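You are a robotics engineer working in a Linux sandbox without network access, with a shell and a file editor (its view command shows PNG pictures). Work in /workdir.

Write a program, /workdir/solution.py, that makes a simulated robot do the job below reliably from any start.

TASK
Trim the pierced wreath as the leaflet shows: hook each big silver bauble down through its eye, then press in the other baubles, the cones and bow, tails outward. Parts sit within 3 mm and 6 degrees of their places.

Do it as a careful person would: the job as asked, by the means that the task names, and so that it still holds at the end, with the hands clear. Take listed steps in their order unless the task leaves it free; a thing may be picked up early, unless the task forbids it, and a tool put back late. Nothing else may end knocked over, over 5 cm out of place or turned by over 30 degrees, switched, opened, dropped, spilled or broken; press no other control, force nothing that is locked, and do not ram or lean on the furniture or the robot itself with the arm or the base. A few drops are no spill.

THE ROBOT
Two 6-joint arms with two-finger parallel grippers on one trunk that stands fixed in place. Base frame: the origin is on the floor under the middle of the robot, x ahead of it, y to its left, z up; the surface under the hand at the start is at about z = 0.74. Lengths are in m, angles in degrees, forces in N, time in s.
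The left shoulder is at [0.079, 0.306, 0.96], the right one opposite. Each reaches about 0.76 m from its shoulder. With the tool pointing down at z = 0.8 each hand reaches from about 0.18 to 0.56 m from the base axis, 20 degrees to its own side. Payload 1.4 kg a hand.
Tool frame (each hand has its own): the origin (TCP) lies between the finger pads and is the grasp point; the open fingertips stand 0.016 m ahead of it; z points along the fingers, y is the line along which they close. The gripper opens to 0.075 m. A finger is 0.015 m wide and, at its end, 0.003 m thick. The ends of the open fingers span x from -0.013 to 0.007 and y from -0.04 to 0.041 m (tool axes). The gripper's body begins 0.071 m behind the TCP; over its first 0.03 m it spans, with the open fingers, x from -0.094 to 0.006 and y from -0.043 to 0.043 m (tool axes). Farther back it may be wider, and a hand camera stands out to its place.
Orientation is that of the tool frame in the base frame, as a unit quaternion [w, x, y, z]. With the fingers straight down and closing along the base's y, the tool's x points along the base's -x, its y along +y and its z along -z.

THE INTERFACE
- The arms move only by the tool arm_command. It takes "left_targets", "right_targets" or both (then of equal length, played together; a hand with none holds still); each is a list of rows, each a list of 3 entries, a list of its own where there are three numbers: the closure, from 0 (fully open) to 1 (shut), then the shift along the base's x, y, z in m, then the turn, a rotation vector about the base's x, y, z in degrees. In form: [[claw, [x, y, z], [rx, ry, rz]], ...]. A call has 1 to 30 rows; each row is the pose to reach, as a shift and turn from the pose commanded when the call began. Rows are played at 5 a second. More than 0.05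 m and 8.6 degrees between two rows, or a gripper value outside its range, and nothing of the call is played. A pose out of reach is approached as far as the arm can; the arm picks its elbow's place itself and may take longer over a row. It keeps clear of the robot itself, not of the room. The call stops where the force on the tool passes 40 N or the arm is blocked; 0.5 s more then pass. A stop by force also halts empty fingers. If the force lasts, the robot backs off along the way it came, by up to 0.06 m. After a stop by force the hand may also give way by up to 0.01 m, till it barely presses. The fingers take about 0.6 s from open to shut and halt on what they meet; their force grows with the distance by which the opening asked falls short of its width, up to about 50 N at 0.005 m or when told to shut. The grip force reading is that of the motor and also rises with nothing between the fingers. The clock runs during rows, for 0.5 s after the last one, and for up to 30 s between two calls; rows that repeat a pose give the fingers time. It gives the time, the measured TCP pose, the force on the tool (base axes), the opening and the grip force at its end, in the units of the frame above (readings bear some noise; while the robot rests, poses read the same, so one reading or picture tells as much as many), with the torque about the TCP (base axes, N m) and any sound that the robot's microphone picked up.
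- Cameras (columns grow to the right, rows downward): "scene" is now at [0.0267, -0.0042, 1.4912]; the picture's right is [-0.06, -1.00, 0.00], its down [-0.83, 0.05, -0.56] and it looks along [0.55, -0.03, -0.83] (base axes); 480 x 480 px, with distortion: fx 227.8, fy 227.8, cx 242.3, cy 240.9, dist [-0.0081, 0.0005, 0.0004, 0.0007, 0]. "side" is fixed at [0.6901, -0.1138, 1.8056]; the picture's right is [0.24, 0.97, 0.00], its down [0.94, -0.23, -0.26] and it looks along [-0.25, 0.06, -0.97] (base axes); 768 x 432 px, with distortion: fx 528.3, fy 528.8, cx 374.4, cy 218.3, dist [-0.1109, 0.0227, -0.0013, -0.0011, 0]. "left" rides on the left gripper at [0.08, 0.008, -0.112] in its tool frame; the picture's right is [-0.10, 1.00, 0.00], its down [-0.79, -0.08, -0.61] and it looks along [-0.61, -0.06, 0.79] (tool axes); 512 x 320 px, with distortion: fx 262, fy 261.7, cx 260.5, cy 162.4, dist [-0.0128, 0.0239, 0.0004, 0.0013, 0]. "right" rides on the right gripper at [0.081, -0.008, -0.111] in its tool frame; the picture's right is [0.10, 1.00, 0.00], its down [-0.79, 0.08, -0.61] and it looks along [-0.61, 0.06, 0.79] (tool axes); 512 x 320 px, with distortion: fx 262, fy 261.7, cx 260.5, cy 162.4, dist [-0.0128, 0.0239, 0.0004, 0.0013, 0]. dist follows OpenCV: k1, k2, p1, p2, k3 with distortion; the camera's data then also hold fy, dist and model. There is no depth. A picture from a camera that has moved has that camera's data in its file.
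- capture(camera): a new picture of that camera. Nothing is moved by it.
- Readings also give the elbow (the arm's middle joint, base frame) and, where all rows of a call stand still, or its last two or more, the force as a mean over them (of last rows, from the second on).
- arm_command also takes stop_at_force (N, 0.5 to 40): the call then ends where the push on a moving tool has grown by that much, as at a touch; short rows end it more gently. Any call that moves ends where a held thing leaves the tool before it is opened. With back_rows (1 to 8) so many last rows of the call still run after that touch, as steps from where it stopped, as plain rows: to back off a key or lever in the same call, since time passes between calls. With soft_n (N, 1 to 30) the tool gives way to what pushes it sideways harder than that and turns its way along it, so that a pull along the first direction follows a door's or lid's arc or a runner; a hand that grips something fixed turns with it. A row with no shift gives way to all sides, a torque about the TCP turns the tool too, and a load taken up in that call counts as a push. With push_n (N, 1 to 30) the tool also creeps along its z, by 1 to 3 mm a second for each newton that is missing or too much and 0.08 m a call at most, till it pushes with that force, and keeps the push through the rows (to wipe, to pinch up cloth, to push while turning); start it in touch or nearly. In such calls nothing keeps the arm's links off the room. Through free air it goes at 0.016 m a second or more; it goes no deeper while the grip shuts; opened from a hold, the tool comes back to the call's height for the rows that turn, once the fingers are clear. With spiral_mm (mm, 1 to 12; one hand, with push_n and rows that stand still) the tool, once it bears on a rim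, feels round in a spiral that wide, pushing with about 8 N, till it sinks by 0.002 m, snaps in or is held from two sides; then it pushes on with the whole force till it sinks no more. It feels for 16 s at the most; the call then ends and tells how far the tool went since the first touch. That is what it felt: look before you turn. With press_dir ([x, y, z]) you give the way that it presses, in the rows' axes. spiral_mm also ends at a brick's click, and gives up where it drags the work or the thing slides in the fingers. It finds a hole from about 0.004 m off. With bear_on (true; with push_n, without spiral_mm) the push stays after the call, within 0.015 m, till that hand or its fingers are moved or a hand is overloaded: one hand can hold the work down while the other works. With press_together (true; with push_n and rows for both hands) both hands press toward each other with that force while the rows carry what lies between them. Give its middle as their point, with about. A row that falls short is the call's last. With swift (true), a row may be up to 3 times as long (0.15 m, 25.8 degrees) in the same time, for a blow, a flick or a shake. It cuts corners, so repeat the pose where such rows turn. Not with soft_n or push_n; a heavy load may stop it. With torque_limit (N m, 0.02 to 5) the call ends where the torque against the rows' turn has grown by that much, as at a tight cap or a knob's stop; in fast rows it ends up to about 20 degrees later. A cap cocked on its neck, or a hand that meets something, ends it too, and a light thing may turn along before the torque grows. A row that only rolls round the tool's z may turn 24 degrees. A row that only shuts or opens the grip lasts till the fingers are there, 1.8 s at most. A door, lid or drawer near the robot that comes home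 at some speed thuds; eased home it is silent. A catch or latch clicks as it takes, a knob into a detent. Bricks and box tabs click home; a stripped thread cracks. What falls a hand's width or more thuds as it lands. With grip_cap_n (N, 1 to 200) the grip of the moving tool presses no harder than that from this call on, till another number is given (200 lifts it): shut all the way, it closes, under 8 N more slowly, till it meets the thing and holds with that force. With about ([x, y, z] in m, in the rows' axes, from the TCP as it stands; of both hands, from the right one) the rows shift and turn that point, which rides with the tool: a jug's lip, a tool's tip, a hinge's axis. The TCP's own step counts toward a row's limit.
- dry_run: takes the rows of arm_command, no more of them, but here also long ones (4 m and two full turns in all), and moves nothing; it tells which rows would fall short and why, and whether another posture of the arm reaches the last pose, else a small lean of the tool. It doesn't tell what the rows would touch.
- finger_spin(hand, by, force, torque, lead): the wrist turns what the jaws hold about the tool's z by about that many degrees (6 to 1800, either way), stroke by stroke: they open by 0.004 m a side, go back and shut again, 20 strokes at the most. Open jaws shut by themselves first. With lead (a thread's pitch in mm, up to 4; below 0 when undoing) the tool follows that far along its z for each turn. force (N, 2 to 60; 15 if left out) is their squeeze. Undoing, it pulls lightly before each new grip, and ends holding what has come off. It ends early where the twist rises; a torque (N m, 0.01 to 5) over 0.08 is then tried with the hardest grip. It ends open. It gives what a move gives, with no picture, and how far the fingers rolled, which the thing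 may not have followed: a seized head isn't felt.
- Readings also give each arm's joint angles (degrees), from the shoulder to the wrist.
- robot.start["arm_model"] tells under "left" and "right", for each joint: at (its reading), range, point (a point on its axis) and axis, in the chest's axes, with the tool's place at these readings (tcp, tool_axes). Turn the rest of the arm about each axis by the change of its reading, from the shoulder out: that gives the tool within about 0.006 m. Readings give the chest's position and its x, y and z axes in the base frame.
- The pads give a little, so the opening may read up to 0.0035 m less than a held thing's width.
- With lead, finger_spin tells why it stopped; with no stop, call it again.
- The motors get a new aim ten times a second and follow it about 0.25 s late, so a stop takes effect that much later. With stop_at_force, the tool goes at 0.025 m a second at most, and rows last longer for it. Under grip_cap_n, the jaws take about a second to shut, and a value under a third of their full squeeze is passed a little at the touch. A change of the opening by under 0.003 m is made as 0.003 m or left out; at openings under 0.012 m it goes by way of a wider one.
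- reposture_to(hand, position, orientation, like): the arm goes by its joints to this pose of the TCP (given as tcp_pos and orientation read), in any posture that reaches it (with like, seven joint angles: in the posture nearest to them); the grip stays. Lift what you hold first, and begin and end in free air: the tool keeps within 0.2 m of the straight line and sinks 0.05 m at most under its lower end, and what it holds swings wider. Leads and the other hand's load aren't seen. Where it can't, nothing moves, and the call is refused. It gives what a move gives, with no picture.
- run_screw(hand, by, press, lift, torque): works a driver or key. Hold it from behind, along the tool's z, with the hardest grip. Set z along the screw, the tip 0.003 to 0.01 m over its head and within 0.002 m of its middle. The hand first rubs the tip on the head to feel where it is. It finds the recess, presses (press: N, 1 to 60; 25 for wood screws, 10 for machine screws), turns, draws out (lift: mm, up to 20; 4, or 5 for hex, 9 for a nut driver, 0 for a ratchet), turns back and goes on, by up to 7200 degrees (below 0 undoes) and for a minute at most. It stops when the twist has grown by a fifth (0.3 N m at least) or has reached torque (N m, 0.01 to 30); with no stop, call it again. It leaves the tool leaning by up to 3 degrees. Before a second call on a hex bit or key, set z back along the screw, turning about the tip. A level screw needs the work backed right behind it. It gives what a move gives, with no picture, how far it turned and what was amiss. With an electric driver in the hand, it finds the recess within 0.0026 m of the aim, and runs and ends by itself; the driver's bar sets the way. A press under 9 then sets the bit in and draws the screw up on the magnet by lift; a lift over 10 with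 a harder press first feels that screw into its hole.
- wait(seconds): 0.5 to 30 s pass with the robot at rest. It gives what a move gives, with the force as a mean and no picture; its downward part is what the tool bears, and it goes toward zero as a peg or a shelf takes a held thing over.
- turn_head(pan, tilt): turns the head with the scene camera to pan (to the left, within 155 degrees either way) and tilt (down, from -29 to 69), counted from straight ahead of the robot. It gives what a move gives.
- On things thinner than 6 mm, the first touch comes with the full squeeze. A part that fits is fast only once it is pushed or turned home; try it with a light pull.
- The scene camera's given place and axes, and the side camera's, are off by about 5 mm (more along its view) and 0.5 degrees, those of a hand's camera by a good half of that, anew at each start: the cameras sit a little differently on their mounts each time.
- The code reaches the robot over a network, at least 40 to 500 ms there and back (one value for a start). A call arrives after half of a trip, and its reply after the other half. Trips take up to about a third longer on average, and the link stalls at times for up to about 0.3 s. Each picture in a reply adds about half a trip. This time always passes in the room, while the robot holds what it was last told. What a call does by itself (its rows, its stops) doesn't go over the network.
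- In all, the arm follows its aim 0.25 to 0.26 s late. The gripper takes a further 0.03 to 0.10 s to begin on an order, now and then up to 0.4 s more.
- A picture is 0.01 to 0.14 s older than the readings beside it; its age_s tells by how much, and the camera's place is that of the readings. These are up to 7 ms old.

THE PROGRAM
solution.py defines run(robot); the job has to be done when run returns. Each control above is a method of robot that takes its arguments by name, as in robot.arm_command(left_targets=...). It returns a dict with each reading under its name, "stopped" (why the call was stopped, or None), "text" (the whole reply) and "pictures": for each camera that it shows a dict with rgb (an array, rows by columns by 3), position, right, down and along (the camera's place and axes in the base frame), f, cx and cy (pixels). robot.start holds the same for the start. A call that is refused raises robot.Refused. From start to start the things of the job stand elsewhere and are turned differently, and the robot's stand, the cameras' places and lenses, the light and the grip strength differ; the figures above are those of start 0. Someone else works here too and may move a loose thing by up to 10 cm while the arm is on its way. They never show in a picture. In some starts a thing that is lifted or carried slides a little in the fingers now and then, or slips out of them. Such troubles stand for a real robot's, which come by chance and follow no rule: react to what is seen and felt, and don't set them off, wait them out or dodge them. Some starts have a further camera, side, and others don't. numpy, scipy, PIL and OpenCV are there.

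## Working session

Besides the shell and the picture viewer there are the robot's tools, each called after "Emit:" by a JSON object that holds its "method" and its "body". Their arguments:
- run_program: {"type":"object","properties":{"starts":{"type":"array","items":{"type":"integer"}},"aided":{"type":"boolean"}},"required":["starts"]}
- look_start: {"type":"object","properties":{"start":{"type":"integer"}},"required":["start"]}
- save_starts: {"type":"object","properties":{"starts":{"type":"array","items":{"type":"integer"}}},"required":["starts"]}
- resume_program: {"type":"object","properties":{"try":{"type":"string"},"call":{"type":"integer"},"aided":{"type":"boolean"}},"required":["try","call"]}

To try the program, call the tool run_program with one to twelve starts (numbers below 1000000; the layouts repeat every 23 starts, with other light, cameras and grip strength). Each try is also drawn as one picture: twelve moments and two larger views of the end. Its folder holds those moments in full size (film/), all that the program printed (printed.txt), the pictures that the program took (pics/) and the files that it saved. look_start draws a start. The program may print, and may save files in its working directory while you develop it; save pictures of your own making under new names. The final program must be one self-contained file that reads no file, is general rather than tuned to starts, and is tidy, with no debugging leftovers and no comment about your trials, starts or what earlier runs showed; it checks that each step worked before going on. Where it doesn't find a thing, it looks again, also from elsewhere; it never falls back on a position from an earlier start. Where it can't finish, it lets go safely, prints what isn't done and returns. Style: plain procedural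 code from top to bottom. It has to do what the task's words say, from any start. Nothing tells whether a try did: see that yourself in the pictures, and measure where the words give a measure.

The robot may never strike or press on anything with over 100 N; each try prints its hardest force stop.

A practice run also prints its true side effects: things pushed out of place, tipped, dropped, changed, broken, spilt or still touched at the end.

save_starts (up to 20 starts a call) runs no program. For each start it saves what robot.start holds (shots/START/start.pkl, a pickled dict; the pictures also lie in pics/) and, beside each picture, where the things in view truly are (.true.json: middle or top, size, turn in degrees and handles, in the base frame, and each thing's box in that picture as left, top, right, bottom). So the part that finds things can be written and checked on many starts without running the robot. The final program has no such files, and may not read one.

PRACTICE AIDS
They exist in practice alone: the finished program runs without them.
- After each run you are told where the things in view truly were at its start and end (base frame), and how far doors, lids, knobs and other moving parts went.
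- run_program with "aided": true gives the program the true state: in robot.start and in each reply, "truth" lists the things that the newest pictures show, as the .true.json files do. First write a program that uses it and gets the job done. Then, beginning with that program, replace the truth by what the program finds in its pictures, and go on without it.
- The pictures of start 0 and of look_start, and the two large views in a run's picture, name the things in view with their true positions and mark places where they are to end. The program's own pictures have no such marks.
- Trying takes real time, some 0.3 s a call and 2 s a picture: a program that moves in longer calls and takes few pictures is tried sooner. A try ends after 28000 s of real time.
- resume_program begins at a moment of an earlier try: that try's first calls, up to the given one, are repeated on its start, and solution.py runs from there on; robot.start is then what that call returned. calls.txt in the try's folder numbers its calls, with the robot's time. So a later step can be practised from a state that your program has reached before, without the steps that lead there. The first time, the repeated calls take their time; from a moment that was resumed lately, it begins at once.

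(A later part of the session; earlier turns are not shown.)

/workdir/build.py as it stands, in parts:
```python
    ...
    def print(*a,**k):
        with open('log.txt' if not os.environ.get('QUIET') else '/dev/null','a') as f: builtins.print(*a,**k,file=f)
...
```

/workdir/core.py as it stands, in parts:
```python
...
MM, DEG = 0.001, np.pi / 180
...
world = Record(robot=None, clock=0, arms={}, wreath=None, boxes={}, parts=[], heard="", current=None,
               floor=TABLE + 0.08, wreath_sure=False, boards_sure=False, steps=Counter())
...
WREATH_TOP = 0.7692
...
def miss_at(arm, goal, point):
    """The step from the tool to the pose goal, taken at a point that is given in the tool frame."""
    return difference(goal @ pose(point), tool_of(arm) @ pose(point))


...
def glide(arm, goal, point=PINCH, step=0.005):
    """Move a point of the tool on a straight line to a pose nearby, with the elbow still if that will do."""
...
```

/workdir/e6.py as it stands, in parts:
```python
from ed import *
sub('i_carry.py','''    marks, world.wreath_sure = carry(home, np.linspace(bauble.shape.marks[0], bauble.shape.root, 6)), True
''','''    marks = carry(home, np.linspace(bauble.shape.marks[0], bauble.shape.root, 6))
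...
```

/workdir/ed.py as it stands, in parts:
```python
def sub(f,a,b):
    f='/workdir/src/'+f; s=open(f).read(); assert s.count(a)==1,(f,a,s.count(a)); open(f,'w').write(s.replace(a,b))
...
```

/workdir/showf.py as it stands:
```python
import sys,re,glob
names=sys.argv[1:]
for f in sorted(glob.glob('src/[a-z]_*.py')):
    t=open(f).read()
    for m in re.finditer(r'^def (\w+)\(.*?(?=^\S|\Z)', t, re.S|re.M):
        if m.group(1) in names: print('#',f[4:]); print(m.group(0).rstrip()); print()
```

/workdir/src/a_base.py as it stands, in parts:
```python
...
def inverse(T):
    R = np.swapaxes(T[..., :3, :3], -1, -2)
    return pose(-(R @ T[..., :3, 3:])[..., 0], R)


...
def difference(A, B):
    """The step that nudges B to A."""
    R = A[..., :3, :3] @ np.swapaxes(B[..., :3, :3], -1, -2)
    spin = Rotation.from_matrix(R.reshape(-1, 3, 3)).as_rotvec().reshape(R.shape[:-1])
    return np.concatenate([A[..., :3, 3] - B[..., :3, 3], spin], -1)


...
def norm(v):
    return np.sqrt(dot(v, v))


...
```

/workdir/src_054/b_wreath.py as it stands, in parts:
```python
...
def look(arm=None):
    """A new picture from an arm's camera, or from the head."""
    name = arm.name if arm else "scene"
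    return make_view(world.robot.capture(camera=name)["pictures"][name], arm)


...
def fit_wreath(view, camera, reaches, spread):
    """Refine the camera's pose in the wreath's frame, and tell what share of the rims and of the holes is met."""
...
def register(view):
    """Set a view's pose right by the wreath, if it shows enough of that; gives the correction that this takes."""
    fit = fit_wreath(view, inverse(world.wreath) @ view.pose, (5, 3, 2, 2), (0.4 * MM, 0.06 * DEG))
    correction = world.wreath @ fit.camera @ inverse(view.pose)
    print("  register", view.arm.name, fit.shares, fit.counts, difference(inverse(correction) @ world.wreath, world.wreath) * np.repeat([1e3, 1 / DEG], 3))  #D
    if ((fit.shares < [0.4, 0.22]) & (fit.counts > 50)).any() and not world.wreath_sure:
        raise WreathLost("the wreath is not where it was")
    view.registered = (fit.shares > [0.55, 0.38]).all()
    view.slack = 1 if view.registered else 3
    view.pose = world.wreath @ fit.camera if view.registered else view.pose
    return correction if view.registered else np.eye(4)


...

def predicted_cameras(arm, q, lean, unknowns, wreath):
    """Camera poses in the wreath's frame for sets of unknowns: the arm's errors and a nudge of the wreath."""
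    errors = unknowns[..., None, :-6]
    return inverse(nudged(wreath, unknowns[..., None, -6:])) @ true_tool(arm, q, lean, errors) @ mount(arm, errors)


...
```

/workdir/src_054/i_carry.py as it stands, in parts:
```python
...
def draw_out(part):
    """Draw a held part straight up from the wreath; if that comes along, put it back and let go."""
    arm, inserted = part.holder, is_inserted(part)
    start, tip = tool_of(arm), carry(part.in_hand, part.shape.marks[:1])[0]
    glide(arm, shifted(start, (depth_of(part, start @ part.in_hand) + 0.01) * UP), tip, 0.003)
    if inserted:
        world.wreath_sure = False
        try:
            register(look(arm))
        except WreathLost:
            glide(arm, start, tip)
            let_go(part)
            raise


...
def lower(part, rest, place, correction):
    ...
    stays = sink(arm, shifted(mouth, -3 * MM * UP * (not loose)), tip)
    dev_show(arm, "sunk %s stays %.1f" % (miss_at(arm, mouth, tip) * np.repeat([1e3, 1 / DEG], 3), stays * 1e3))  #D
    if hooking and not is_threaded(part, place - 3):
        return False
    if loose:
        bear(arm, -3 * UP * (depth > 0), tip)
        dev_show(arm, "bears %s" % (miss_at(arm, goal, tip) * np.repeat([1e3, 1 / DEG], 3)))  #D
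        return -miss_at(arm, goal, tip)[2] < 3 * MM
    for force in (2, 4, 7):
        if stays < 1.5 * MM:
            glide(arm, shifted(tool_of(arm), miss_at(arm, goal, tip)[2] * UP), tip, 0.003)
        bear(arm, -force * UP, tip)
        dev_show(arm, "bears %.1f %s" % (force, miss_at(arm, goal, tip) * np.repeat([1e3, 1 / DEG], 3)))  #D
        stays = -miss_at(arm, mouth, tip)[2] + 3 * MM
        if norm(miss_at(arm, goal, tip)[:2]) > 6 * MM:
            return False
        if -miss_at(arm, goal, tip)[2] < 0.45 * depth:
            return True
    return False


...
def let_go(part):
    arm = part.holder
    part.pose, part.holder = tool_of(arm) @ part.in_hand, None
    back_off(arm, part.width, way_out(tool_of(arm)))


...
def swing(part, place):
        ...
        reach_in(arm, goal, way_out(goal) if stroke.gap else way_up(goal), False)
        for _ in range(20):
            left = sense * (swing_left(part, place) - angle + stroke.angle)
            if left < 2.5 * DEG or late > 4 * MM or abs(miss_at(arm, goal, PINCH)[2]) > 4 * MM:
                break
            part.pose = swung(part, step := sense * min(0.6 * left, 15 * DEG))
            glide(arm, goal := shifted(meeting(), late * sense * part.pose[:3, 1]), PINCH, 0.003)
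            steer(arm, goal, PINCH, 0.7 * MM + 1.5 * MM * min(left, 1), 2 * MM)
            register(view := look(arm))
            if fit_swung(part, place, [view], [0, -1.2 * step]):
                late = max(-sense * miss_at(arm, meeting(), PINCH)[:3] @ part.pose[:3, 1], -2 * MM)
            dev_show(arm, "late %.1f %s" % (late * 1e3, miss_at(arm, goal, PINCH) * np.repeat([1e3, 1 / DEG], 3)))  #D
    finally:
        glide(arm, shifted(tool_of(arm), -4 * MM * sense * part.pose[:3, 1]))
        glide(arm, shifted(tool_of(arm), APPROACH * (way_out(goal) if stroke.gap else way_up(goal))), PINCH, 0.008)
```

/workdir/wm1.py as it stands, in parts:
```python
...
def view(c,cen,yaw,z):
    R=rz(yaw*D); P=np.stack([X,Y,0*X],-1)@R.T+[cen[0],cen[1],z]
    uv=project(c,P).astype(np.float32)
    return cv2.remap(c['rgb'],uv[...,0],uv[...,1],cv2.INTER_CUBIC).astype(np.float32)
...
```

```bash
cd /workdir && python3 showf.py fit_wreath centre_on_green spins_of_holes search_wreath levelled; ls runs/054_start3/pics | awk -F_ '$1>=470 && $1<=482' | grep png
```

```text
# b_wreath.py
def fit_wreath(view, camera, reaches, spread):
    """Refine the camera's pose in the wreath's frame, and tell what share of the rims and of the holes is met."""
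    prior, stiffness = camera, np.diag(np.repeat(spread, 3) ** -2.0)
    covers = placed(inverse(world.wreath), np.vstack(part_spheres() + [np.zeros((0, 4))])) + [0, 0, 0, 0.003]
    for held in world.parts:
        if held.holder:
            T = camera @ inverse(view.pose) @ tool_of(held.holder) @ held.in_hand
            covers = np.vstack([covers, placed(T, held.shape.spheres) + [0, 0, 0, 0.004]])
    for reach in reaches:
        points, tangents, weights, bores = wreath_outline(camera[:3, 3])
        use = seen(view, points, camera) & in_sight(camera[:3, 3], points * 0.99 + camera[:3, 3] * 0.01, covers)
        use &= (bores > 0.003) | (bores == 0) | (reach < 4)
        if use.sum() < 40:
            return Record(camera=camera, information=None, shares=np.zeros(2), counts=np.zeros(2))
        points, tangents, weights, bores = points[use], tangents[use], weights[use], bores[use]
        pixels = project(view, points, camera)
        normals = unit(project(view, points + tangents * 1e-4, camera) - pixels)[:, ::-1] * [-1, 1]
        slide, inside, outside, _ = edge_profiles(view.rgb, pixels, normals, reach)
        step = (inside - outside) / inside.mean((1, 2), keepdims=True)
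        strength = np.where(((bores > 0.05) | (bores == 0))[:, None], norm(step) / 1.7, step.mean(2))
        merit = np.minimum(strength, 0.3 + 0.1 * strength) * ((greenness(inside) > 0.06) | (bores == 0)[:, None])
        offset, strength, merit = strongest(slide, strength, merit * np.exp(-0.5 * (slide / reach) ** 2))
        found, trust = pixels + normals * offset[:, None], weights * np.minimum(strength / 0.2, 1) * (merit > 0.05)
        for _ in range(3):
            misses = ((project(view, points, nudged(camera, SMALL_STEPS)) - found) * normals).sum(-1)
            miss, J = misses[0], (misses[1:] - misses[0]).T / 1e-5
            weighted = J.T * trust / (1 + (4 * miss / reach) ** 2) / 0.5
            information = weighted @ J
            camera = nudged(camera, -np.linalg.solve(information + stiffness,
                                                     weighted @ miss + stiffness @ difference(camera, prior)))
    met, groups = (merit > 0.05) & (np.abs(miss) < 0.8), np.array([bores > 0.05, bores < 0.05])
    return Record(camera=camera, information=information, shares=groups @ (met * weights) / (groups @ weights + 2),
                  counts=groups.sum(1))

# b_wreath.py
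def centre_on_green(view, camera, span):
    """Shift the camera in the wreath's frame till the green ring lies where it should."""
    cell, size = 0.003, 0.15
    colours, shown = table_map(view, view.pose @ inverse(camera), [-size - span] * 2, [size + span] * 2, cell)
    green, light = (greenness(colours) > 0.08) & shown, np.log(colours).mean(2)
    if green.sum() < 50:
        return camera
    green &= light > np.median(light[green]) - 0.35
    radius = np.hypot(*np.meshgrid(*[np.arange(-size, size, cell)] * 2))
    ring = np.where((radius > INNER_RIM) & (radius < OUTER_RIM), 1, -0.5 * ((radius > 0.07) & (radius < size)))
    match = cv2.matchTemplate(np.where(green, 1, -0.5 * shown).astype(np.float32), ring.astype(np.float32),
                              cv2.TM_CCORR)
    return shifted(camera, np.r_[span - cell * np.array(np.unravel_index(match.argmax(), match.shape)), 0])

# b_wreath.py
def spins_of_holes(view, camera, span):
    """The camera turned about the wreath's axis so that dark spots lie on its holes, likeliest first."""
    angles = np.arange(0, 360, 0.5)
    pixels = project(view, polar(np.arange(0.095, 0.128, MM), angles[:, None] * DEG), camera)
    colours = sample(view.rgb, pixels)
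    light = np.log(colours).mean(2)
    shown = ((sample(view.free, pixels) > 0.99) & (greenness(colours) > 0.03)).mean(1) > 0.6
    dark = np.clip(np.percentile(light, 75, axis=1) - light[:, 12:21].mean(1), 0, 0.5) * shown
    pattern = np.zeros(len(angles))
    for kind, angle in PLACES:
        away = (angles - angle + 180) % 360 - 180
        bump = np.exp(-0.5 * (away / 1.6) ** 2) - 0.4 * np.exp(-0.5 * (away / 4) ** 2)
        pattern += {"silver": 0, "hook": 0.1, "cone": 0.4, "bow": 0.4}.get(kind, 1) * bump
    shifts = np.arange(-2 * span, 2 * span + 1)
    match = np.array([dark @ np.roll(pattern, shift) for shift in shifts])
    peaks = [i for i in np.argsort(-match) if match[i] == match[max(i - 6, 0):i + 7].max()]
    unturned = [0, 5, -5] if world.parts else []
    return [turn(2, angle * DEG) @ camera for angle in [*-shifts[peaks[:4]] / 2, *unturned]]

# b_wreath.py
def search_wreath(view, span):
    """The camera's pose in the wreath's frame where the wreath may lie up to span off and turned any way."""
    spread = (0.02, 3 * DEG)
    camera = centre_on_green(view, inverse(world.wreath) @ view.pose, span)
    camera = fit_wreath(view, camera, (14, 9, 6), spread).camera
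    return max((fit_wreath(view, spun, (6, 4, 3, 2, 2), spread) for spun in spins_of_holes(view, camera, 180)),
               key=lambda fit: fit.shares.min())

# b_wreath.py
def levelled(T, height):
    return pose([*T[:2, 3], height]) @ turn(2, heading(T[:3, 0]))

473_right.png
474_left.png
```

```bash
cd /workdir && python3 - <<'E'
from ed import *
sub('b_wreath.py','''def predicted_cameras(''','''def lies_flat(view):
    """Whether a view shows that the wreath lies on the table, though it may have been shifted a little."""
    fit = fit_wreath(view, inverse(world.wreath) @ view.pose, (14, 9, 6, 4, 3, 2), (0.01, DEG))
    print("  lies flat", fit.shares, difference(view.pose @ inverse(fit.camera), world.wreath) * np.repeat([1e3, 1 / DEG], 3))  #D
    return (fit.shares > [0.5, 0.3]).all() and (view.pose @ inverse(fit.camera))[2, 3] < WREATH_TOP + 5 * MM


def predicted_cameras(''')
sub('i_carry.py','''            register(look(arm))
        except WreathLost:
            glide(arm, start, tip)
            let_go(part)
            raise''','''            register(view := look(arm))
        except WreathLost:
            if not lies_flat(view):
                glide(arm, start, tip)
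                let_go(part)
            raise''')
sub('i_carry.py','''    for force in (2, 4, 7):
        if stays < 1.5 * MM:''','''    entered = stays < 1.5 * MM
    for force in (2, 4, 7):
        if stays < 1.5 * MM:''')
sub('i_carry.py','''        if norm(miss_at(arm, goal, tip)[:2]) > 6 * MM:
            return False''','''        if norm(miss_at(arm, goal, tip)[:2]) > (6 + 6 * entered) * MM:
            return False''')
E
grep -n "def predicted_cameras" -B12 src/b_wreath.py | head -30; python3 build.py && python3 lint.py core && rm -rf src_054 && cp -r src src_055 && cp dev_solution.py solution.py && cat solution.py
```

```text
319-
320-WREATH_SPREAD = np.array([0.05, 0.05, 0.0003, 0.0005, 0.0005, 0.2])
321-READING_NOISE = np.repeat([0.35 * MM, 0.06 * DEG], 3)
322-
323-
324-def lies_flat(view):
325-    """Whether a view shows that the wreath lies on the table, though it may have been shifted a little."""
326-    fit = fit_wreath(view, inverse(world.wreath) @ view.pose, (14, 9, 6, 4, 3, 2), (0.01, DEG))
327-    print("  lies flat", fit.shares, difference(view.pose @ inverse(fit.camera), world.wreath) * np.repeat([1e3, 1 / DEG], 3))  #D
328-    return (fit.shares > [0.5, 0.3]).all() and (view.pose @ inverse(fit.camera))[2, 3] < WREATH_TOP + 5 * MM
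329-
330-
331:def predicted_cameras(arm, q, lean, unknowns, wreath):
unused ['run', 'say']
import sys
sys.path.insert(0, '/workdir')
import dv
def run(robot):
    dv.dev_run(robot, limit=5000)
```

```bash
cd /workdir && python3 - <<'E'
s=open('src/b_wreath.py').read()
i=s.index('def lies_flat(view):'); j=s.index('def predicted_cameras(')
f=s[i:j]; s=s[:i]+s[j:]
k=s.index('    return correction if view.registered else np.eye(4)\n')+len('    return correction if view.registered else np.eye(4)\n')
s=s[:k]+'\n\n'+f.rstrip('\n')+'\n'+s[k:]
open('src/b_wreath.py','w').write(s)
E
sed -n 312,334p src/b_wreath.py; python3 build.py && python3 lint.py core && rm -rf src_055 && cp -r src src_055
```

```text
    view.registered = (fit.shares > [0.55, 0.38]).all()
    view.slack = 1 if view.registered else 3
    view.pose = world.wreath @ fit.camera if view.registered else view.pose
    return correction if view.registered else np.eye(4)


def lies_flat(view):
    """Whether a view shows that the wreath lies on the table, though it may have been shifted a little."""
    fit = fit_wreath(view, inverse(world.wreath) @ view.pose, (14, 9, 6, 4, 3, 2), (0.01, DEG))
    print("  lies flat", fit.shares, difference(view.pose @ inverse(fit.camera), world.wreath) * np.repeat([1e3, 1 / DEG], 3))  #D
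    return (fit.shares > [0.5, 0.3]).all() and (view.pose @ inverse(fit.camera))[2, 3] < WREATH_TOP + 5 * MM


# ---------------------------------------------------------------- calibration

WREATH_SPREAD = np.array([0.05, 0.05, 0.0003, 0.0005, 0.0005, 0.2])
READING_NOISE = np.repeat([0.35 * MM, 0.06 * DEG], 3)


def predicted_cameras(arm, q, lean, unknowns, wreath):
    """Camera poses in the wreath's frame for sets of unknowns: the arm's errors and a nudge of the wreath."""
    errors = unknowns[..., None, :-6]
    return inverse(nudged(wreath, unknowns[..., None, -6:])) @ true_tool(arm, q, lean, errors) @ mount(arm, errors)
unused ['run', 'say']
```

Emit:
{"method": "run_program", "body": {"starts": [60,61,63,64,65,66,67,68,69,70,71,73], "aided": true}}

```text
start 60: the program ran to its end; ended at 3744 s after 1723 calls; force stops 0; side effects: none; picture: runs/055_start60/film.png
truly, at the start (base frame, m): pierced wreath middle [0.508, 0.155, 0.756], turned -90.0 degrees; big eyed bauble middle [0.408, 0.487, 0.786], turned -153.0 degrees; big eyed bauble middle [0.482, 0.482, 0.786], turned -153.0 degrees; big eyed bauble middle [0.557, 0.476, 0.786], turned -153.0 degrees; beaded wreath hook middle [0.581, 0.344, 0.744], turned -15.0 degrees; capless red bauble middle [0.514, -0.059, 0.758], turned 5.0 degrees; capless gold bauble middle [0.38, -0.189, 0.782], turned -90.0 degrees; beaded wreath hook middle [0.65, 0.389, 0.744], turned 159.0 degrees; capless red bauble middle [0.477, -0.292, 0.758], turned -105.0 degrees; capless gold bauble middle [0.442, -0.189, 0.782], turned -90.0 degrees; beaded wreath hook middle [0.325, 0.382, 0.744], turned 138.0 degrees; capless red bauble middle [0.4, -0.278, 0.758], turned -102.0 degrees;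 capless gold bauble middle [0.604, -0.284, 0.758], turned -43.0 degrees; stemmed pine cone middle [0.325, -0.189, 0.753], turned 137.0 degrees; stemmed pine cone middle [0.415, -0.051, 0.753], turned -113.0 degrees; velvet bow middle [0.61, -0.153, 0.77], turned -90.0 degrees
truly, at the end (base frame, m): pierced wreath middle [0.501, 0.148, 0.756], turned -88.0 degrees; big eyed bauble middle [0.452, 0.248, 0.788], turned 111.0 degrees; big eyed bauble middle [0.459, 0.046, 0.788], turned 73.0 degrees; big eyed bauble middle [0.612, 0.146, 0.788], turned -177.0 degrees; beaded wreath hook middle [0.494, 0.043, 0.77], turned -88.0 degrees; capless red bauble middle [0.595, 0.088, 0.784], turned -174.0 degrees; capless gold bauble middle [0.521, 0.259, 0.784], turned 24.0 degrees; beaded wreath hook middle [0.617, 0.181, 0.77], turned -90.0 degrees; capless red bauble middle [0.406, 0.208, 0.784], turned -162.0 degrees; capless gold bauble middle [0.529, 0.04, 0.784], turned -22.0 degrees; beaded wreath hook middle [0.486, 0.264, 0.77], turned -89.0 degrees; capless red bauble middle [0.41, 0.082, 0.784], turned 155.0 degrees; capless gold bauble middle [0.592, 0.214, 0.784], turned 93.0 degrees; stemmed pine cone middle [0.561, 0.243, 0.78], turned 9.0 degrees; stemmed pine cone middle [0.566, 0.057, 0.78], turned -18.0 degrees; velvet bow middle [0.373, 0.144, 0.772], turned -90.0 degrees
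t 3743 unfilled [] steps [5, 4, 6, 4, 5, 19, 1, 2, 1, 1, 2, 2, 2, 2, 3]
bad []

start 61: the program ran to its end; ended at 3079 s after 1359 calls; force stops 0; side effects: none; picture: runs/055_start61/film.png
truly, at the start (base frame, m): pierced wreath middle [0.417, 0.087, 0.756], turned -90.0 degrees; big eyed bauble middle [0.293, 0.437, 0.786], turned -151.0 degrees; big eyed bauble middle [0.368, 0.435, 0.786], turned -151.0 degrees; big eyed bauble middle [0.443, 0.432, 0.786], turned -151.0 degrees; beaded wreath hook middle [0.469, 0.284, 0.744], turned 179.0 degrees; capless red bauble middle [0.256, -0.016, 0.758], turned -48.0 degrees; capless gold bauble middle [0.237, -0.304, 0.758], turned -65.0 degrees; beaded wreath hook middle [0.548, 0.355, 0.744], turned 73.0 degrees; capless red bauble middle [0.342, -0.166, 0.782], turned -90.0 degrees; capless gold bauble middle [0.451, -0.329, 0.758], turned -77.0 degrees; beaded wreath hook middle [0.317, 0.272, 0.744], turned -100.0 degrees; capless red bauble middle [0.494, -0.374, 0.758], turned 112.0 degrees; capless gold bauble middle [0.597, -0.057, 0.758], turned -158.0 degrees; stemmed pine cone middle [0.365, -0.355, 0.753], turned 26.0 degrees; stemmed pine cone middle [0.326, -0.295, 0.753], turned -95.0 degrees; velvet bow middle [0.51, -0.203, 0.77], turned -90.0 degrees
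truly, at the end (base frame, m): pierced wreath middle [0.418, 0.087, 0.756], turned -89.0 degrees; big eyed bauble middle [0.529, 0.082, 0.788], turned -177.0 degrees; big eyed bauble middle [0.374, -0.014, 0.788], turned 72.0 degrees; big eyed bauble middle [0.371, 0.188, 0.788], turned 110.0 degrees; beaded wreath hook middle [0.406, 0.203, 0.77], turned -90.0 degrees; capless red bauble middle [0.326, 0.024, 0.784], turned -50.0 degrees; capless gold bauble middle [0.511, 0.15, 0.784], turned -61.0 degrees; beaded wreath hook middle [0.535, 0.117, 0.77], turned -88.0 degrees; capless red bauble middle [0.511, 0.024, 0.784], turned -53.0 degrees; capless gold bauble middle [0.441, 0.197, 0.784], turned -133.0 degrees; capless red bauble middle [0.325, 0.149, 0.784], turned 164.0 degrees; capless gold bauble middle [0.444, -0.022, 0.784], turned -176.0 degrees; stemmed pine cone middle [0.481, 0.18, 0.78], turned 144.0 degrees; stemmed pine cone middle [0.481, -0.005, 0.78], turned -138.0 degrees; velvet bow middle [0.291, 0.086, 0.772], turned -90.0 degrees; short fir bough middle [0.355, -0.554, 0.757], turned 0.0 degrees
t 3078 unfilled [] steps [4, 4, 5, 3, 6, 7, 1, 2, 2, 4, 1, 2, 2, 3, 2]
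bad [(3, 'hook', [-152.0, 105.0, 1.0], 0, 91)]

start 63: the program ran to its end; ended at 2577 s after 1301 calls; force stops 0; side effects: none; picture: runs/055_start63/film.png
truly, at the start (base frame, m): pierced wreath middle [0.411, 0.006, 0.756], turned -88.0 degrees; big eyed bauble middle [0.296, 0.31, 0.786], turned -149.0 degrees; big eyed bauble middle [0.371, 0.31, 0.786], turned -149.0 degrees; big eyed bauble middle [0.446, 0.31, 0.786], turned -149.0 degrees; beaded wreath hook middle [0.555, 0.201, 0.744], turned -94.0 degrees; capless red bauble middle [0.283, -0.253, 0.782], turned -88.0 degrees; capless gold bauble middle [0.343, -0.435, 0.758], turned 100.0 degrees; beaded wreath hook middle [0.328, 0.389, 0.744], turned -12.0 degrees; capless red bauble middle [0.501, -0.376, 0.759], turned 146.0 degrees; capless gold bauble middle [0.348, -0.323, 0.782], turned -88.0 degrees; beaded wreath hook middle [0.228, 0.335, 0.744], turned -56.0 degrees; capless red bauble middle [0.393, -0.18, 0.758], turned 88.0 degrees; capless gold bauble middle [0.397, -0.401, 0.758], turned 136.0 degrees; stemmed pine cone middle [0.227, -0.258, 0.753], turned 8.0 degrees; stemmed pine cone middle [0.466, -0.318, 0.778], turned -88.0 degrees; velvet bow middle [0.655, -0.294, 0.754], turned 148.0 degrees
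truly, at the end (base frame, m): pierced wreath middle [0.41, 0.004, 0.756], turned -87.0 degrees; big eyed bauble middle [0.36, 0.103, 0.788], turned 108.0 degrees; big eyed bauble middle [0.369, -0.099, 0.788], turned 76.0 degrees; big eyed bauble middle [0.521, 0.003, 0.788], turned -177.0 degrees; beaded wreath hook middle [0.404, -0.101, 0.77], turned -86.0 degrees; capless red bauble middle [0.32, -0.063, 0.784], turned -20.0 degrees; capless gold bauble middle [0.5, 0.07, 0.784], turned 175.0 degrees; beaded wreath hook middle [0.394, 0.119, 0.769], turned -87.0 degrees; capless red bauble middle [0.314, 0.063, 0.784], turned -124.0 degrees; capless gold bauble middle [0.439, -0.104, 0.784], turned 40.0 degrees; beaded wreath hook middle [0.525, 0.038, 0.77], turned -86.0 degrees; capless red bauble middle [0.504, -0.056, 0.784], turned -69.0 degrees; capless gold bauble middle [0.429, 0.114, 0.784], turned -140.0 degrees; stemmed pine cone middle [0.469, 0.099, 0.78], turned -53.0 degrees; stemmed pine cone middle [0.476, -0.086, 0.78], turned -99.0 degrees; velvet bow middle [0.282, -0.002, 0.772], turned -88.0 degrees
t 2577 unfilled [] steps [5, 4, 4, 3, 3, 7, 1, 1, 1, 1, 1, 1, 2, 2, 5]
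bad []

start 64: the program ran to its end; ended at 3976 s after 1938 calls; force stops 0; side effects: none; picture: runs/055_start64/film.png
truly, at the start (base frame, m): pierced wreath middle [0.42, 0.087, 0.756], turned -89.0 degrees; big eyed bauble middle [0.33, 0.439, 0.786], turned -149.0 degrees; big eyed bauble middle [0.405, 0.438, 0.786], turned -149.0 degrees; big eyed bauble middle [0.48, 0.438, 0.786], turned -149.0 degrees; beaded wreath hook middle [0.251, 0.332, 0.744], turned -85.0 degrees; capless red bauble middle [0.253, -0.146, 0.782], turned -88.0 degrees; capless gold bauble middle [0.256, -0.218, 0.782], turned -88.0 degrees; beaded wreath hook middle [0.494, 0.282, 0.744], turned -67.0 degrees; capless red bauble middle [0.315, -0.144, 0.782], turned -88.0 degrees; capless gold bauble middle [0.297, -0.364, 0.758], turned 64.0 degrees; beaded wreath hook middle [0.6, 0.347, 0.744], turned -31.0 degrees; capless red bauble middle [0.497, -0.336, 0.758], turned -86.0 degrees; capless gold bauble middle [0.576, -0.275, 0.758], turned 168.0 degrees; stemmed pine cone middle [0.616, -0.178, 0.753], turned -94.0 degrees; stemmed pine cone middle [0.426, -0.342, 0.753], turned -137.0 degrees; velvet bow middle [0.484, -0.174, 0.77], turned -88.0 degrees
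truly, at the end (base frame, m): pierced wreath middle [0.414, 0.079, 0.756], turned -90.0 degrees; big eyed bauble middle [0.368, -0.022, 0.789], turned 70.0 degrees; big eyed bauble middle [0.369, 0.18, 0.788], turned 109.0 degrees; big eyed bauble middle [0.524, 0.072, 0.788], turned -174.0 degrees; beaded wreath hook middle [0.403, 0.195, 0.77], turned -91.0 degrees; capless red bauble middle [0.32, 0.017, 0.784], turned 67.0 degrees; capless gold bauble middle [0.437, -0.03, 0.784], turned -52.0 degrees; beaded wreath hook middle [0.402, -0.026, 0.77], turned -89.0 degrees; capless red bauble middle [0.505, 0.014, 0.784], turned -82.0 degrees; capless gold bauble middle [0.507, 0.14, 0.784], turned -81.0 degrees; beaded wreath hook middle [0.53, 0.107, 0.77], turned -85.0 degrees; capless red bauble middle [0.321, 0.142, 0.784], turned -124.0 degrees; capless gold bauble middle [0.438, 0.188, 0.784], turned -132.0 degrees; stemmed pine cone middle [0.475, -0.015, 0.78], turned 28.0 degrees; stemmed pine cone middle [0.477, 0.171, 0.78], turned 116.0 degrees; velvet bow middle [0.286, 0.08, 0.772], turned -91.0 degrees
t 3975 unfilled [] steps [5, 4, 5, 3, 4, 28, 1, 3, 1, 1, 3, 1, 4, 3, 3]
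bad [(5, 'hook', [-1.0, 0.0, 1.0], 0, 95)]

start 65: the program ran to its end; ended at 4361 s after 1895 calls; force stops 0; side effects: none; picture: runs/055_start65/film.png
truly, at the start (base frame, m): pierced wreath middle [0.517, 0.087, 0.756], turned -90.0 degrees; big eyed bauble middle [0.396, 0.41, 0.786], turned -149.0 degrees; big eyed bauble middle [0.471, 0.41, 0.786], turned -149.0 degrees; big eyed bauble middle [0.546, 0.41, 0.786], turned -149.0 degrees; beaded wreath hook middle [0.329, 0.429, 0.744], turned -20.0 degrees; capless red bauble middle [0.394, -0.135, 0.782], turned -90.0 degrees; capless gold bauble middle [0.394, -0.207, 0.782], turned -90.0 degrees; beaded wreath hook middle [0.383, 0.289, 0.744], turned 77.0 degrees; capless red bauble middle [0.456, -0.135, 0.782], turned -90.0 degrees; capless gold bauble middle [0.44, -0.383, 0.758], turned 45.0 degrees; beaded wreath hook middle [0.625, 0.302, 0.744], turned -161.0 degrees; capless red bauble middle [0.572, -0.327, 0.758], turned 18.0 degrees; capless gold bauble middle [0.387, -0.267, 0.758], turned -175.0 degrees; stemmed pine cone middle [0.734, -0.299, 0.753], turned -1.0 degrees; stemmed pine cone middle [0.574, -0.208, 0.778], turned -90.0 degrees; velvet bow middle [0.708, -0.206, 0.758], turned -172.0 degrees
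truly, at the end (base frame, m): pierced wreath middle [0.515, 0.087, 0.756], turned -90.0 degrees; big eyed bauble middle [0.469, 0.188, 0.788], turned 108.0 degrees; big eyed bauble middle [0.47, -0.014, 0.788], turned 71.0 degrees; big eyed bauble middle [0.626, 0.082, 0.789], turned -177.0 degrees; beaded wreath hook middle [0.632, 0.116, 0.77], turned -92.0 degrees; capless red bauble middle [0.422, 0.024, 0.784], turned 95.0 degrees; capless gold bauble middle [0.54, -0.022, 0.784], turned -68.0 degrees; beaded wreath hook middle [0.505, -0.018, 0.77], turned -94.0 degrees; capless red bauble middle [0.607, 0.023, 0.784], turned 22.0 degrees; capless gold bauble middle [0.608, 0.15, 0.784], turned -48.0 degrees; beaded wreath hook middle [0.504, 0.204, 0.769], turned -87.0 degrees; capless red bauble middle [0.422, 0.15, 0.784], turned 174.0 degrees; capless gold bauble middle [0.539, 0.197, 0.784], turned 48.0 degrees; stemmed pine cone middle [0.578, 0.18, 0.78], turned 75.0 degrees; stemmed pine cone middle [0.577, -0.006, 0.78], turned -43.0 degrees; velvet bow middle [0.388, 0.087, 0.772], turned -90.0 degrees
t 4360 unfilled [] steps [4, 5, 4, 9, 7, 6, 1, 1, 1, 1, 2, 4, 2, 3, 18]
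bad []

start 66: the program ran to its end; ended at 3104 s after 1353 calls; force stops 0; side effects: none; picture: runs/055_start66/film.png
truly, at the start (base frame, m): pierced wreath middle [0.417, 0.087, 0.756], turned -90.0 degrees; big eyed bauble middle [0.336, 0.412, 0.786], turned -143.0 degrees; big eyed bauble middle [0.411, 0.42, 0.786], turned -143.0 degrees; big eyed bauble middle [0.485, 0.428, 0.786], turned -143.0 degrees; beaded wreath hook middle [0.256, 0.331, 0.744], turned 16.0 degrees; capless red bauble middle [0.28, -0.166, 0.782], turned -90.0 degrees; capless gold bauble middle [0.381, -0.309, 0.758], turned -50.0 degrees; beaded wreath hook middle [0.268, 0.285, 0.744], turned 81.0 degrees; capless red bauble middle [0.342, -0.166, 0.782], turned -90.0 degrees; capless gold bauble middle [0.342, -0.238, 0.782], turned -90.0 degrees; beaded wreath hook middle [0.504, 0.328, 0.764], turned 35.0 degrees; capless red bauble middle [0.492, -0.084, 0.766], turned 85.0 degrees; capless gold bauble middle [0.262, -0.299, 0.758], turned 57.0 degrees; stemmed pine cone middle [0.387, -0.111, 0.753], turned 70.0 degrees; stemmed pine cone middle [0.494, -0.343, 0.753], turned -109.0 degrees; velvet bow middle [0.599, -0.191, 0.754], turned 21.0 degrees
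truly, at the end (base frame, m): pierced wreath middle [0.415, 0.089, 0.756], turned -91.0 degrees; big eyed bauble middle [0.368, -0.012, 0.788], turned 70.0 degrees; big eyed bauble middle [0.372, 0.191, 0.788], turned 109.0 degrees; big eyed bauble middle [0.526, 0.081, 0.788], turned 178.0 degrees; beaded wreath hook middle [0.532, 0.115, 0.77], turned -88.0 degrees; capless red bauble middle [0.324, 0.153, 0.784], turned 97.0 degrees; capless gold bauble middle [0.441, 0.198, 0.784], turned -114.0 degrees; beaded wreath hook middle [0.403, -0.016, 0.769], turned -90.0 degrees; capless red bauble middle [0.321, 0.028, 0.784], turned 125.0 degrees; capless gold bauble middle [0.438, -0.021, 0.784], turned -114.0 degrees; beaded wreath hook middle [0.407, 0.205, 0.771], turned -92.0 degrees; capless red bauble middle [0.506, 0.023, 0.784], turned -13.0 degrees; capless gold bauble middle [0.51, 0.149, 0.784], turned -142.0 degrees; stemmed pine cone middle [0.476, -0.006, 0.78], turned 166.0 degrees; stemmed pine cone middle [0.48, 0.18, 0.78], turned -83.0 degrees; velvet bow middle [0.288, 0.091, 0.772], turned -91.0 degrees
t 3104 unfilled [] steps [4, 4, 5, 4, 5, 9, 2, 1, 1, 1, 2, 2, 2, 3, 3]
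bad []

start 67: the program ran to its end; ended at 5037 s after 2183 calls; force stops 1, the hardest at 40 N; side effects: none; picture: runs/055_start67/film.png
truly, at the start (base frame, m): pierced wreath middle [0.517, -0.063, 0.756], turned -90.0 degrees; big eyed bauble middle [0.396, 0.26, 0.786], turned -149.0 degrees; big eyed bauble middle [0.471, 0.26, 0.786], turned -149.0 degrees; big eyed bauble middle [0.546, 0.26, 0.786], turned -149.0 degrees; beaded wreath hook middle [0.422, 0.143, 0.744], turned 88.0 degrees; capless red bauble middle [0.472, -0.479, 0.758], turned 160.0 degrees; capless gold bauble middle [0.454, -0.4, 0.782], turned 141.0 degrees; beaded wreath hook middle [0.634, 0.23, 0.744], turned 136.0 degrees; capless red bauble middle [0.455, -0.328, 0.782], turned -91.0 degrees; capless gold bauble middle [0.393, -0.327, 0.782], turned -84.0 degrees; beaded wreath hook middle [0.34, 0.162, 0.744], turned 34.0 degrees; capless red bauble middle [0.701, -0.332, 0.758], turned -56.0 degrees; capless gold bauble middle [0.574, -0.476, 0.758], turned -96.0 degrees; stemmed pine cone middle [0.384, -0.502, 0.753], turned 75.0 degrees; stemmed pine cone middle [0.534, -0.257, 0.753], turned 65.0 degrees; velvet bow middle [0.701, -0.435, 0.754], turned -94.0 degrees
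truly, at the end (base frame, m): pierced wreath middle [0.361, -0.244, 0.756], turned -172.0 degrees; big eyed bauble middle [0.441, -0.231, 0.793], turned 125.0 degrees; big eyed bauble middle [0.284, -0.242, 0.792], turned 35.0 degrees; big eyed bauble middle [0.37, -0.354, 0.789], turned 115.0 degrees; beaded wreath hook middle [0.251, -0.251, 0.772], turned 155.0 degrees; capless red bauble middle [0.416, 0.002, 0.766], turned 135.0 degrees; capless gold bauble middle [0.532, -0.176, 0.766], turned 159.0 degrees; beaded wreath hook middle [0.407, -0.352, 0.772], turned -139.0 degrees; capless red bauble middle [0.572, -0.184, 0.758], turned 77.0 degrees; capless gold bauble middle [0.467, -0.565, 0.76], turned -64.0 degrees; beaded wreath hook middle [0.472, -0.203, 0.772], turned -62.0 degrees; capless red bauble middle [0.56, -0.216, 0.758], turned -9.0 degrees; capless gold bauble middle [0.56, 0.04, 0.758], turned 26.0 degrees; stemmed pine cone middle [0.385, -0.504, 0.753], turned 61.0 degrees; stemmed pine cone middle [0.543, -0.263, 0.753], turned 108.0 degrees; velvet bow middle [0.745, -0.451, 0.754], turned -104.0 degrees
TIME UP
t 5036 unfilled [6, 7, 8, 9, 10, 11, 12, 13, 14] steps [3, 3, 3, 5, 5, 8, 16, 16, 16, 11, 0, 0, 0, 0, 0]
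bad [(0, 'silver', [-38.0, 17.0, 4.0], 94, 136), (1, 'silver', [-39.0, -29.0, 5.0], 101, -172), (2, 'silver', [-1.0, -0.0, 1.0], 111, 105), (3, 'hook', [4.0, 3.0, 3.0], 0, 57), (4, 'hook', [2.0, 14.0, 3.0], 0, -160), (5, 'hook', [-3.0, 3.0, 3.0], 0, 123)]

start 68: the program ran to its end; ended at 3248 s after 1458 calls; force stops 0; side effects: none; picture: runs/055_start68/film.png
truly, at the start (base frame, m): pierced wreath middle [0.456, 0.05, 0.756], turned 96.0 degrees; big eyed bauble middle [0.346, 0.36, 0.786], turned -149.0 degrees; big eyed bauble middle [0.421, 0.36, 0.786], turned -149.0 degrees; big eyed bauble middle [0.496, 0.36, 0.786], turned -149.0 degrees; beaded wreath hook middle [0.616, 0.3, 0.744], turned 40.0 degrees; capless red bauble middle [0.283, -0.34, 0.758], turned -66.0 degrees; capless gold bauble middle [0.675, -0.231, 0.758], turned -9.0 degrees; beaded wreath hook middle [0.486, 0.234, 0.744], turned 94.0 degrees; capless red bauble middle [0.392, -0.216, 0.782], turned -90.0 degrees; capless gold bauble middle [0.494, -0.388, 0.758], turned -155.0 degrees; beaded wreath hook middle [0.483, 0.435, 0.744], turned 175.0 degrees; capless red bauble middle [0.454, -0.216, 0.782], turned -90.0 degrees; capless gold bauble middle [0.358, -0.355, 0.758], turned 124.0 degrees; stemmed pine cone middle [0.431, -0.362, 0.753], turned -133.0 degrees; stemmed pine cone middle [0.325, -0.162, 0.753], turned 81.0 degrees; velvet bow middle [0.56, -0.252, 0.77], turned -90.0 degrees
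truly, at the end (base frame, m): pierced wreath middle [0.459, 0.055, 0.756], turned 96.0 degrees; big eyed bauble middle [0.348, 0.05, 0.788], turned 7.0 degrees; big eyed bauble middle [0.515, -0.041, 0.788], turned -71.0 degrees; big eyed bauble middle [0.494, 0.16, 0.788], turned -108.0 degrees; beaded wreath hook middle [0.479, -0.054, 0.771], turned 60.0 degrees; capless red bauble middle [0.558, 0.002, 0.784], turned -161.0 degrees; capless gold bauble middle [0.424, 0.161, 0.784], turned -92.0 degrees; beaded wreath hook middle [0.459, 0.161, 0.77], turned 94.0 degrees; capless red bauble middle [0.361, 0.11, 0.784], turned -79.0 degrees; capless gold bauble middle [0.372, -0.016, 0.784], turned -136.0 degrees; beaded wreath hook middle [0.345, 0.015, 0.77], turned 94.0 degrees; capless red bauble middle [0.545, 0.127, 0.784], turned -92.0 degrees; capless gold bauble middle [0.446, -0.056, 0.784], turned -141.0 degrees; stemmed pine cone middle [0.405, -0.043, 0.78], turned 149.0 degrees; stemmed pine cone middle [0.388, 0.142, 0.78], turned -116.0 degrees; velvet bow middle [0.586, 0.068, 0.772], turned 94.0 degrees
t 3247 unfilled [] steps [6, 8, 4, 4, 3, 4, 2, 1, 2, 1, 2, 2, 2, 2, 12]
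bad [(0, 'silver', [-0.0, -1.0, 0.0], 114, 85), (1, 'silver', [0.0, 0.0, 0.0], 116, 84), (4, 'hook', [-6.0, -1.0, 2.0], 0, 54)]

start 69: the program ran to its end; ended at 3173 s after 1514 calls; force stops 0; side effects: none; picture: runs/055_start69/film.png
truly, at the start (base frame, m): pierced wreath middle [0.517, -0.013, 0.756], turned -90.0 degrees; big eyed bauble middle [0.408, 0.32, 0.786], turned -151.0 degrees; big eyed bauble middle [0.483, 0.318, 0.786], turned -151.0 degrees; big eyed bauble middle [0.558, 0.316, 0.786], turned -151.0 degrees; beaded wreath hook middle [0.449, 0.187, 0.744], turned 105.0 degrees; capless red bauble middle [0.376, -0.241, 0.782], turned -93.0 degrees; capless gold bauble middle [0.372, -0.312, 0.782], turned -93.0 degrees; beaded wreath hook middle [0.655, 0.193, 0.744], turned -2.0 degrees; capless red bauble middle [0.438, -0.244, 0.782], turned -93.0 degrees; capless gold bauble middle [0.477, -0.416, 0.758], turned -30.0 degrees; beaded wreath hook middle [0.314, 0.227, 0.744], turned 78.0 degrees; capless red bauble middle [0.5, -0.247, 0.782], turned -93.0 degrees; capless gold bauble middle [0.587, -0.402, 0.758], turned 52.0 degrees; stemmed pine cone middle [0.375, -0.427, 0.753], turned -61.0 degrees; stemmed pine cone middle [0.663, -0.216, 0.753], turned -175.0 degrees; velvet bow middle [0.603, -0.289, 0.77], turned -93.0 degrees
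truly, at the end (base frame, m): pierced wreath middle [0.516, -0.019, 0.756], turned -92.0 degrees; big eyed bauble middle [0.473, 0.084, 0.788], turned 108.0 degrees; big eyed bauble middle [0.467, -0.119, 0.788], turned 64.0 degrees; big eyed bauble middle [0.626, -0.029, 0.788], turned -180.0 degrees; beaded wreath hook middle [0.502, -0.124, 0.77], turned -95.0 degrees; capless red bauble middle [0.425, 0.047, 0.784], turned -29.0 degrees; capless gold bauble middle [0.537, -0.129, 0.784], turned 166.0 degrees; beaded wreath hook middle [0.509, 0.097, 0.77], turned -94.0 degrees; capless red bauble middle [0.421, -0.079, 0.784], turned 45.0 degrees; capless gold bauble middle [0.611, 0.04, 0.784], turned -142.0 degrees; beaded wreath hook middle [0.633, 0.006, 0.77], turned -91.0 degrees; capless red bauble middle [0.606, -0.086, 0.784], turned -14.0 degrees; capless gold bauble middle [0.543, 0.09, 0.784], turned -153.0 degrees; stemmed pine cone middle [0.582, 0.071, 0.78], turned -64.0 degrees; stemmed pine cone middle [0.575, -0.114, 0.78], turned 71.0 degrees; velvet bow middle [0.388, -0.015, 0.772], turned -92.0 degrees
t 3173 unfilled [] steps [6, 5, 4, 4, 6, 6, 1, 1, 1, 1, 1, 4, 6, 2, 2]
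bad [(0, 'silver', [0.0, 0.0, 0.0], 113, 85)]

start 70: the program ran to its end; ended at 3059 s after 1364 calls; force stops 0; side effects: none; picture: runs/055_start70/film.png
truly, at the start (base frame, m): pierced wreath middle [0.467, 0.087, 0.756], turned -90.0 degrees; big eyed bauble middle [0.365, 0.398, 0.786], turned -148.0 degrees; big eyed bauble middle [0.44, 0.399, 0.786], turned -148.0 degrees; big eyed bauble middle [0.515, 0.401, 0.786], turned -148.0 degrees; beaded wreath hook middle [0.263, 0.188, 0.744], turned 53.0 degrees; capless red bauble middle [0.392, -0.299, 0.759], turned 92.0 degrees; capless gold bauble middle [0.677, -0.237, 0.758], turned -15.0 degrees; beaded wreath hook middle [0.302, 0.304, 0.744], turned 29.0 degrees; capless red bauble middle [0.475, -0.116, 0.764], turned 87.0 degrees; capless gold bauble middle [0.392, -0.238, 0.782], turned -90.0 degrees; beaded wreath hook middle [0.617, 0.364, 0.744], turned 111.0 degrees; capless red bauble middle [0.285, -0.315, 0.758], turned 83.0 degrees; capless gold bauble middle [0.559, -0.315, 0.758], turned -61.0 degrees; stemmed pine cone middle [0.342, -0.127, 0.777], turned 101.0 degrees; stemmed pine cone middle [0.461, -0.31, 0.753], turned 90.0 degrees; velvet bow middle [0.56, -0.202, 0.77], turned -90.0 degrees
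truly, at the end (base frame, m): pierced wreath middle [0.46, 0.081, 0.756], turned -91.0 degrees; big eyed bauble middle [0.416, 0.183, 0.788], turned 106.0 degrees; big eyed bauble middle [0.412, -0.019, 0.788], turned 69.0 degrees; big eyed bauble middle [0.57, 0.073, 0.788], turned -178.0 degrees; beaded wreath hook middle [0.447, -0.024, 0.77], turned -90.0 degrees; capless red bauble middle [0.365, 0.02, 0.784], turned 150.0 degrees; capless gold bauble middle [0.486, 0.19, 0.784], turned -98.0 degrees; beaded wreath hook middle [0.451, 0.197, 0.769], turned -92.0 degrees; capless red bauble middle [0.55, 0.015, 0.784], turned -59.0 degrees; capless gold bauble middle [0.482, -0.029, 0.784], turned -63.0 degrees; beaded wreath hook middle [0.577, 0.107, 0.77], turned -93.0 degrees; capless red bauble middle [0.368, 0.146, 0.784], turned -125.0 degrees; capless gold bauble middle [0.554, 0.141, 0.784], turned -144.0 degrees; stemmed pine cone middle [0.519, -0.014, 0.78], turned 63.0 degrees; stemmed pine cone middle [0.525, 0.172, 0.78], turned 122.0 degrees; velvet bow middle [0.332, 0.084, 0.772], turned -91.0 degrees
t 3059 unfilled [] steps [6, 4, 4, 4, 7, 5, 2, 1, 1, 3, 1, 2, 3, 3, 4]
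bad []

start 71: the program ran to its end; ended at 4732 s after 2030 calls; force stops 0; side effects: wr bow on the floor; picture: runs/055_start71/film.png
truly, at the start (base frame, m): pierced wreath middle [0.417, -0.063, 0.756], turned -90.0 degrees; big eyed bauble middle [0.329, 0.244, 0.786], turned -149.0 degrees; big eyed bauble middle [0.404, 0.245, 0.786], turned -149.0 degrees; big eyed bauble middle [0.479, 0.245, 0.786], turned -149.0 degrees; beaded wreath hook middle [0.215, 0.219, 0.744], turned 114.0 degrees; capless red bauble middle [0.389, -0.444, 0.758], turned 159.0 degrees; capless gold bauble middle [0.589, -0.364, 0.758], turned -10.0 degrees; beaded wreath hook middle [0.233, 0.128, 0.744], turned -101.0 degrees; capless red bauble middle [0.235, -0.436, 0.758], turned -31.0 degrees; capless gold bauble middle [0.212, -0.322, 0.758], turned -157.0 degrees; beaded wreath hook middle [0.221, 0.0, 0.744], turned 33.0 degrees; capless red bauble middle [0.404, -0.316, 0.782], turned -90.0 degrees; capless gold bauble middle [0.305, -0.448, 0.758], turned 69.0 degrees; stemmed pine cone middle [0.482, -0.267, 0.753], turned 85.0 degrees; stemmed pine cone middle [0.604, -0.301, 0.753], turned 13.0 degrees; velvet bow middle [0.535, -0.5, 0.754], turned 10.0 degrees
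truly, at the end (base frame, m): pierced wreath middle [0.411, -0.062, 0.756], turned -90.0 degrees; big eyed bauble middle [0.365, -0.162, 0.788], turned 71.0 degrees; big eyed bauble middle [0.366, 0.04, 0.788], turned 109.0 degrees; big eyed bauble middle [0.522, -0.068, 0.789], turned -177.0 degrees; beaded wreath hook middle [0.527, -0.032, 0.77], turned -74.0 degrees; capless red bauble middle [0.319, 0.002, 0.784], turned 150.0 degrees; capless gold bauble middle [0.435, -0.171, 0.784], turned -56.0 degrees; beaded wreath hook middle [0.401, 0.054, 0.769], turned -92.0 degrees; capless red bauble middle [0.318, -0.123, 0.784], turned -60.0 degrees; capless gold bauble middle [0.436, 0.048, 0.784], turned -140.0 degrees; beaded wreath hook middle [0.4, -0.167, 0.77], turned -91.0 degrees; capless red bauble middle [0.502, -0.126, 0.784], turned -70.0 degrees; capless gold bauble middle [0.505, 0.0, 0.784], turned -118.0 degrees; stemmed pine cone middle [0.472, -0.155, 0.78], turned 47.0 degrees; stemmed pine cone middle [0.475, 0.03, 0.78], turned 119.0 degrees; velvet bow middle [-0.127, -0.781, 0.018], turned -45.0 degrees
t 4731 unfilled [14] steps [5, 4, 5, 4, 3, 5, 1, 3, 1, 1, 3, 1, 3, 3, 43]
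bad [(5, 'hook', [-1.0, 2.0, 1.0], 0, 106)]

start 73: the program ran to its end; ended at 2643 s after 1287 calls; force stops 0; side effects: none; picture: runs/055_start73/film.png
truly, at the start (base frame, m): pierced wreath middle [0.417, 0.037, 0.756], turned -90.0 degrees; big eyed bauble middle [0.303, 0.377, 0.786], turned -151.0 degrees; big eyed bauble middle [0.378, 0.374, 0.786], turned -151.0 degrees; big eyed bauble middle [0.453, 0.372, 0.786], turned -151.0 degrees; beaded wreath hook middle [0.212, 0.228, 0.744], turned 61.0 degrees; capless red bauble middle [0.28, -0.217, 0.782], turned -90.0 degrees; capless gold bauble middle [0.28, -0.289, 0.782], turned -90.0 degrees; beaded wreath hook middle [0.229, 0.351, 0.744], turned 22.0 degrees; capless red bauble middle [0.301, -0.363, 0.758], turned -34.0 degrees; capless gold bauble middle [0.418, -0.367, 0.758], turned -162.0 degrees; beaded wreath hook middle [0.342, 0.244, 0.744], turned 90.0 degrees; capless red bauble middle [0.404, -0.217, 0.782], turned -90.0 degrees; capless gold bauble middle [0.404, -0.289, 0.782], turned -90.0 degrees; stemmed pine cone middle [0.487, -0.16, 0.753], turned 96.0 degrees; stemmed pine cone middle [0.643, -0.206, 0.753], turned -169.0 degrees; velvet bow middle [0.614, -0.336, 0.754], turned -70.0 degrees
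truly, at the end (base frame, m): pierced wreath middle [0.41, 0.032, 0.756], turned -91.0 degrees; big eyed bauble middle [0.367, 0.134, 0.788], turned 106.0 degrees; big eyed bauble middle [0.362, -0.069, 0.788], turned 72.0 degrees; big eyed bauble middle [0.521, 0.024, 0.789], turned -180.0 degrees; beaded wreath hook middle [0.402, 0.148, 0.769], turned -93.0 degrees; capless red bauble middle [0.316, -0.028, 0.784], turned 65.0 degrees; capless gold bauble middle [0.436, 0.141, 0.784], turned 5.0 degrees; beaded wreath hook middle [0.527, 0.058, 0.77], turned -91.0 degrees; capless red bauble middle [0.318, 0.097, 0.784], turned -178.0 degrees; capless gold bauble middle [0.505, 0.092, 0.784], turned -132.0 degrees; beaded wreath hook middle [0.397, -0.073, 0.769], turned -91.0 degrees; capless red bauble middle [0.5, -0.034, 0.784], turned 125.0 degrees; capless gold bauble middle [0.432, -0.078, 0.784], turned -160.0 degrees; stemmed pine cone middle [0.47, -0.062, 0.78], turned 57.0 degrees; stemmed pine cone middle [0.475, 0.123, 0.78], turned -175.0 degrees; velvet bow middle [0.282, 0.035, 0.772], turned -92.0 degrees
t 2642 unfilled [0] steps [44, 4, 4, 4, 4, 5, 1, 1, 1, 1, 1, 1, 4, 3, 3]
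bad []
```

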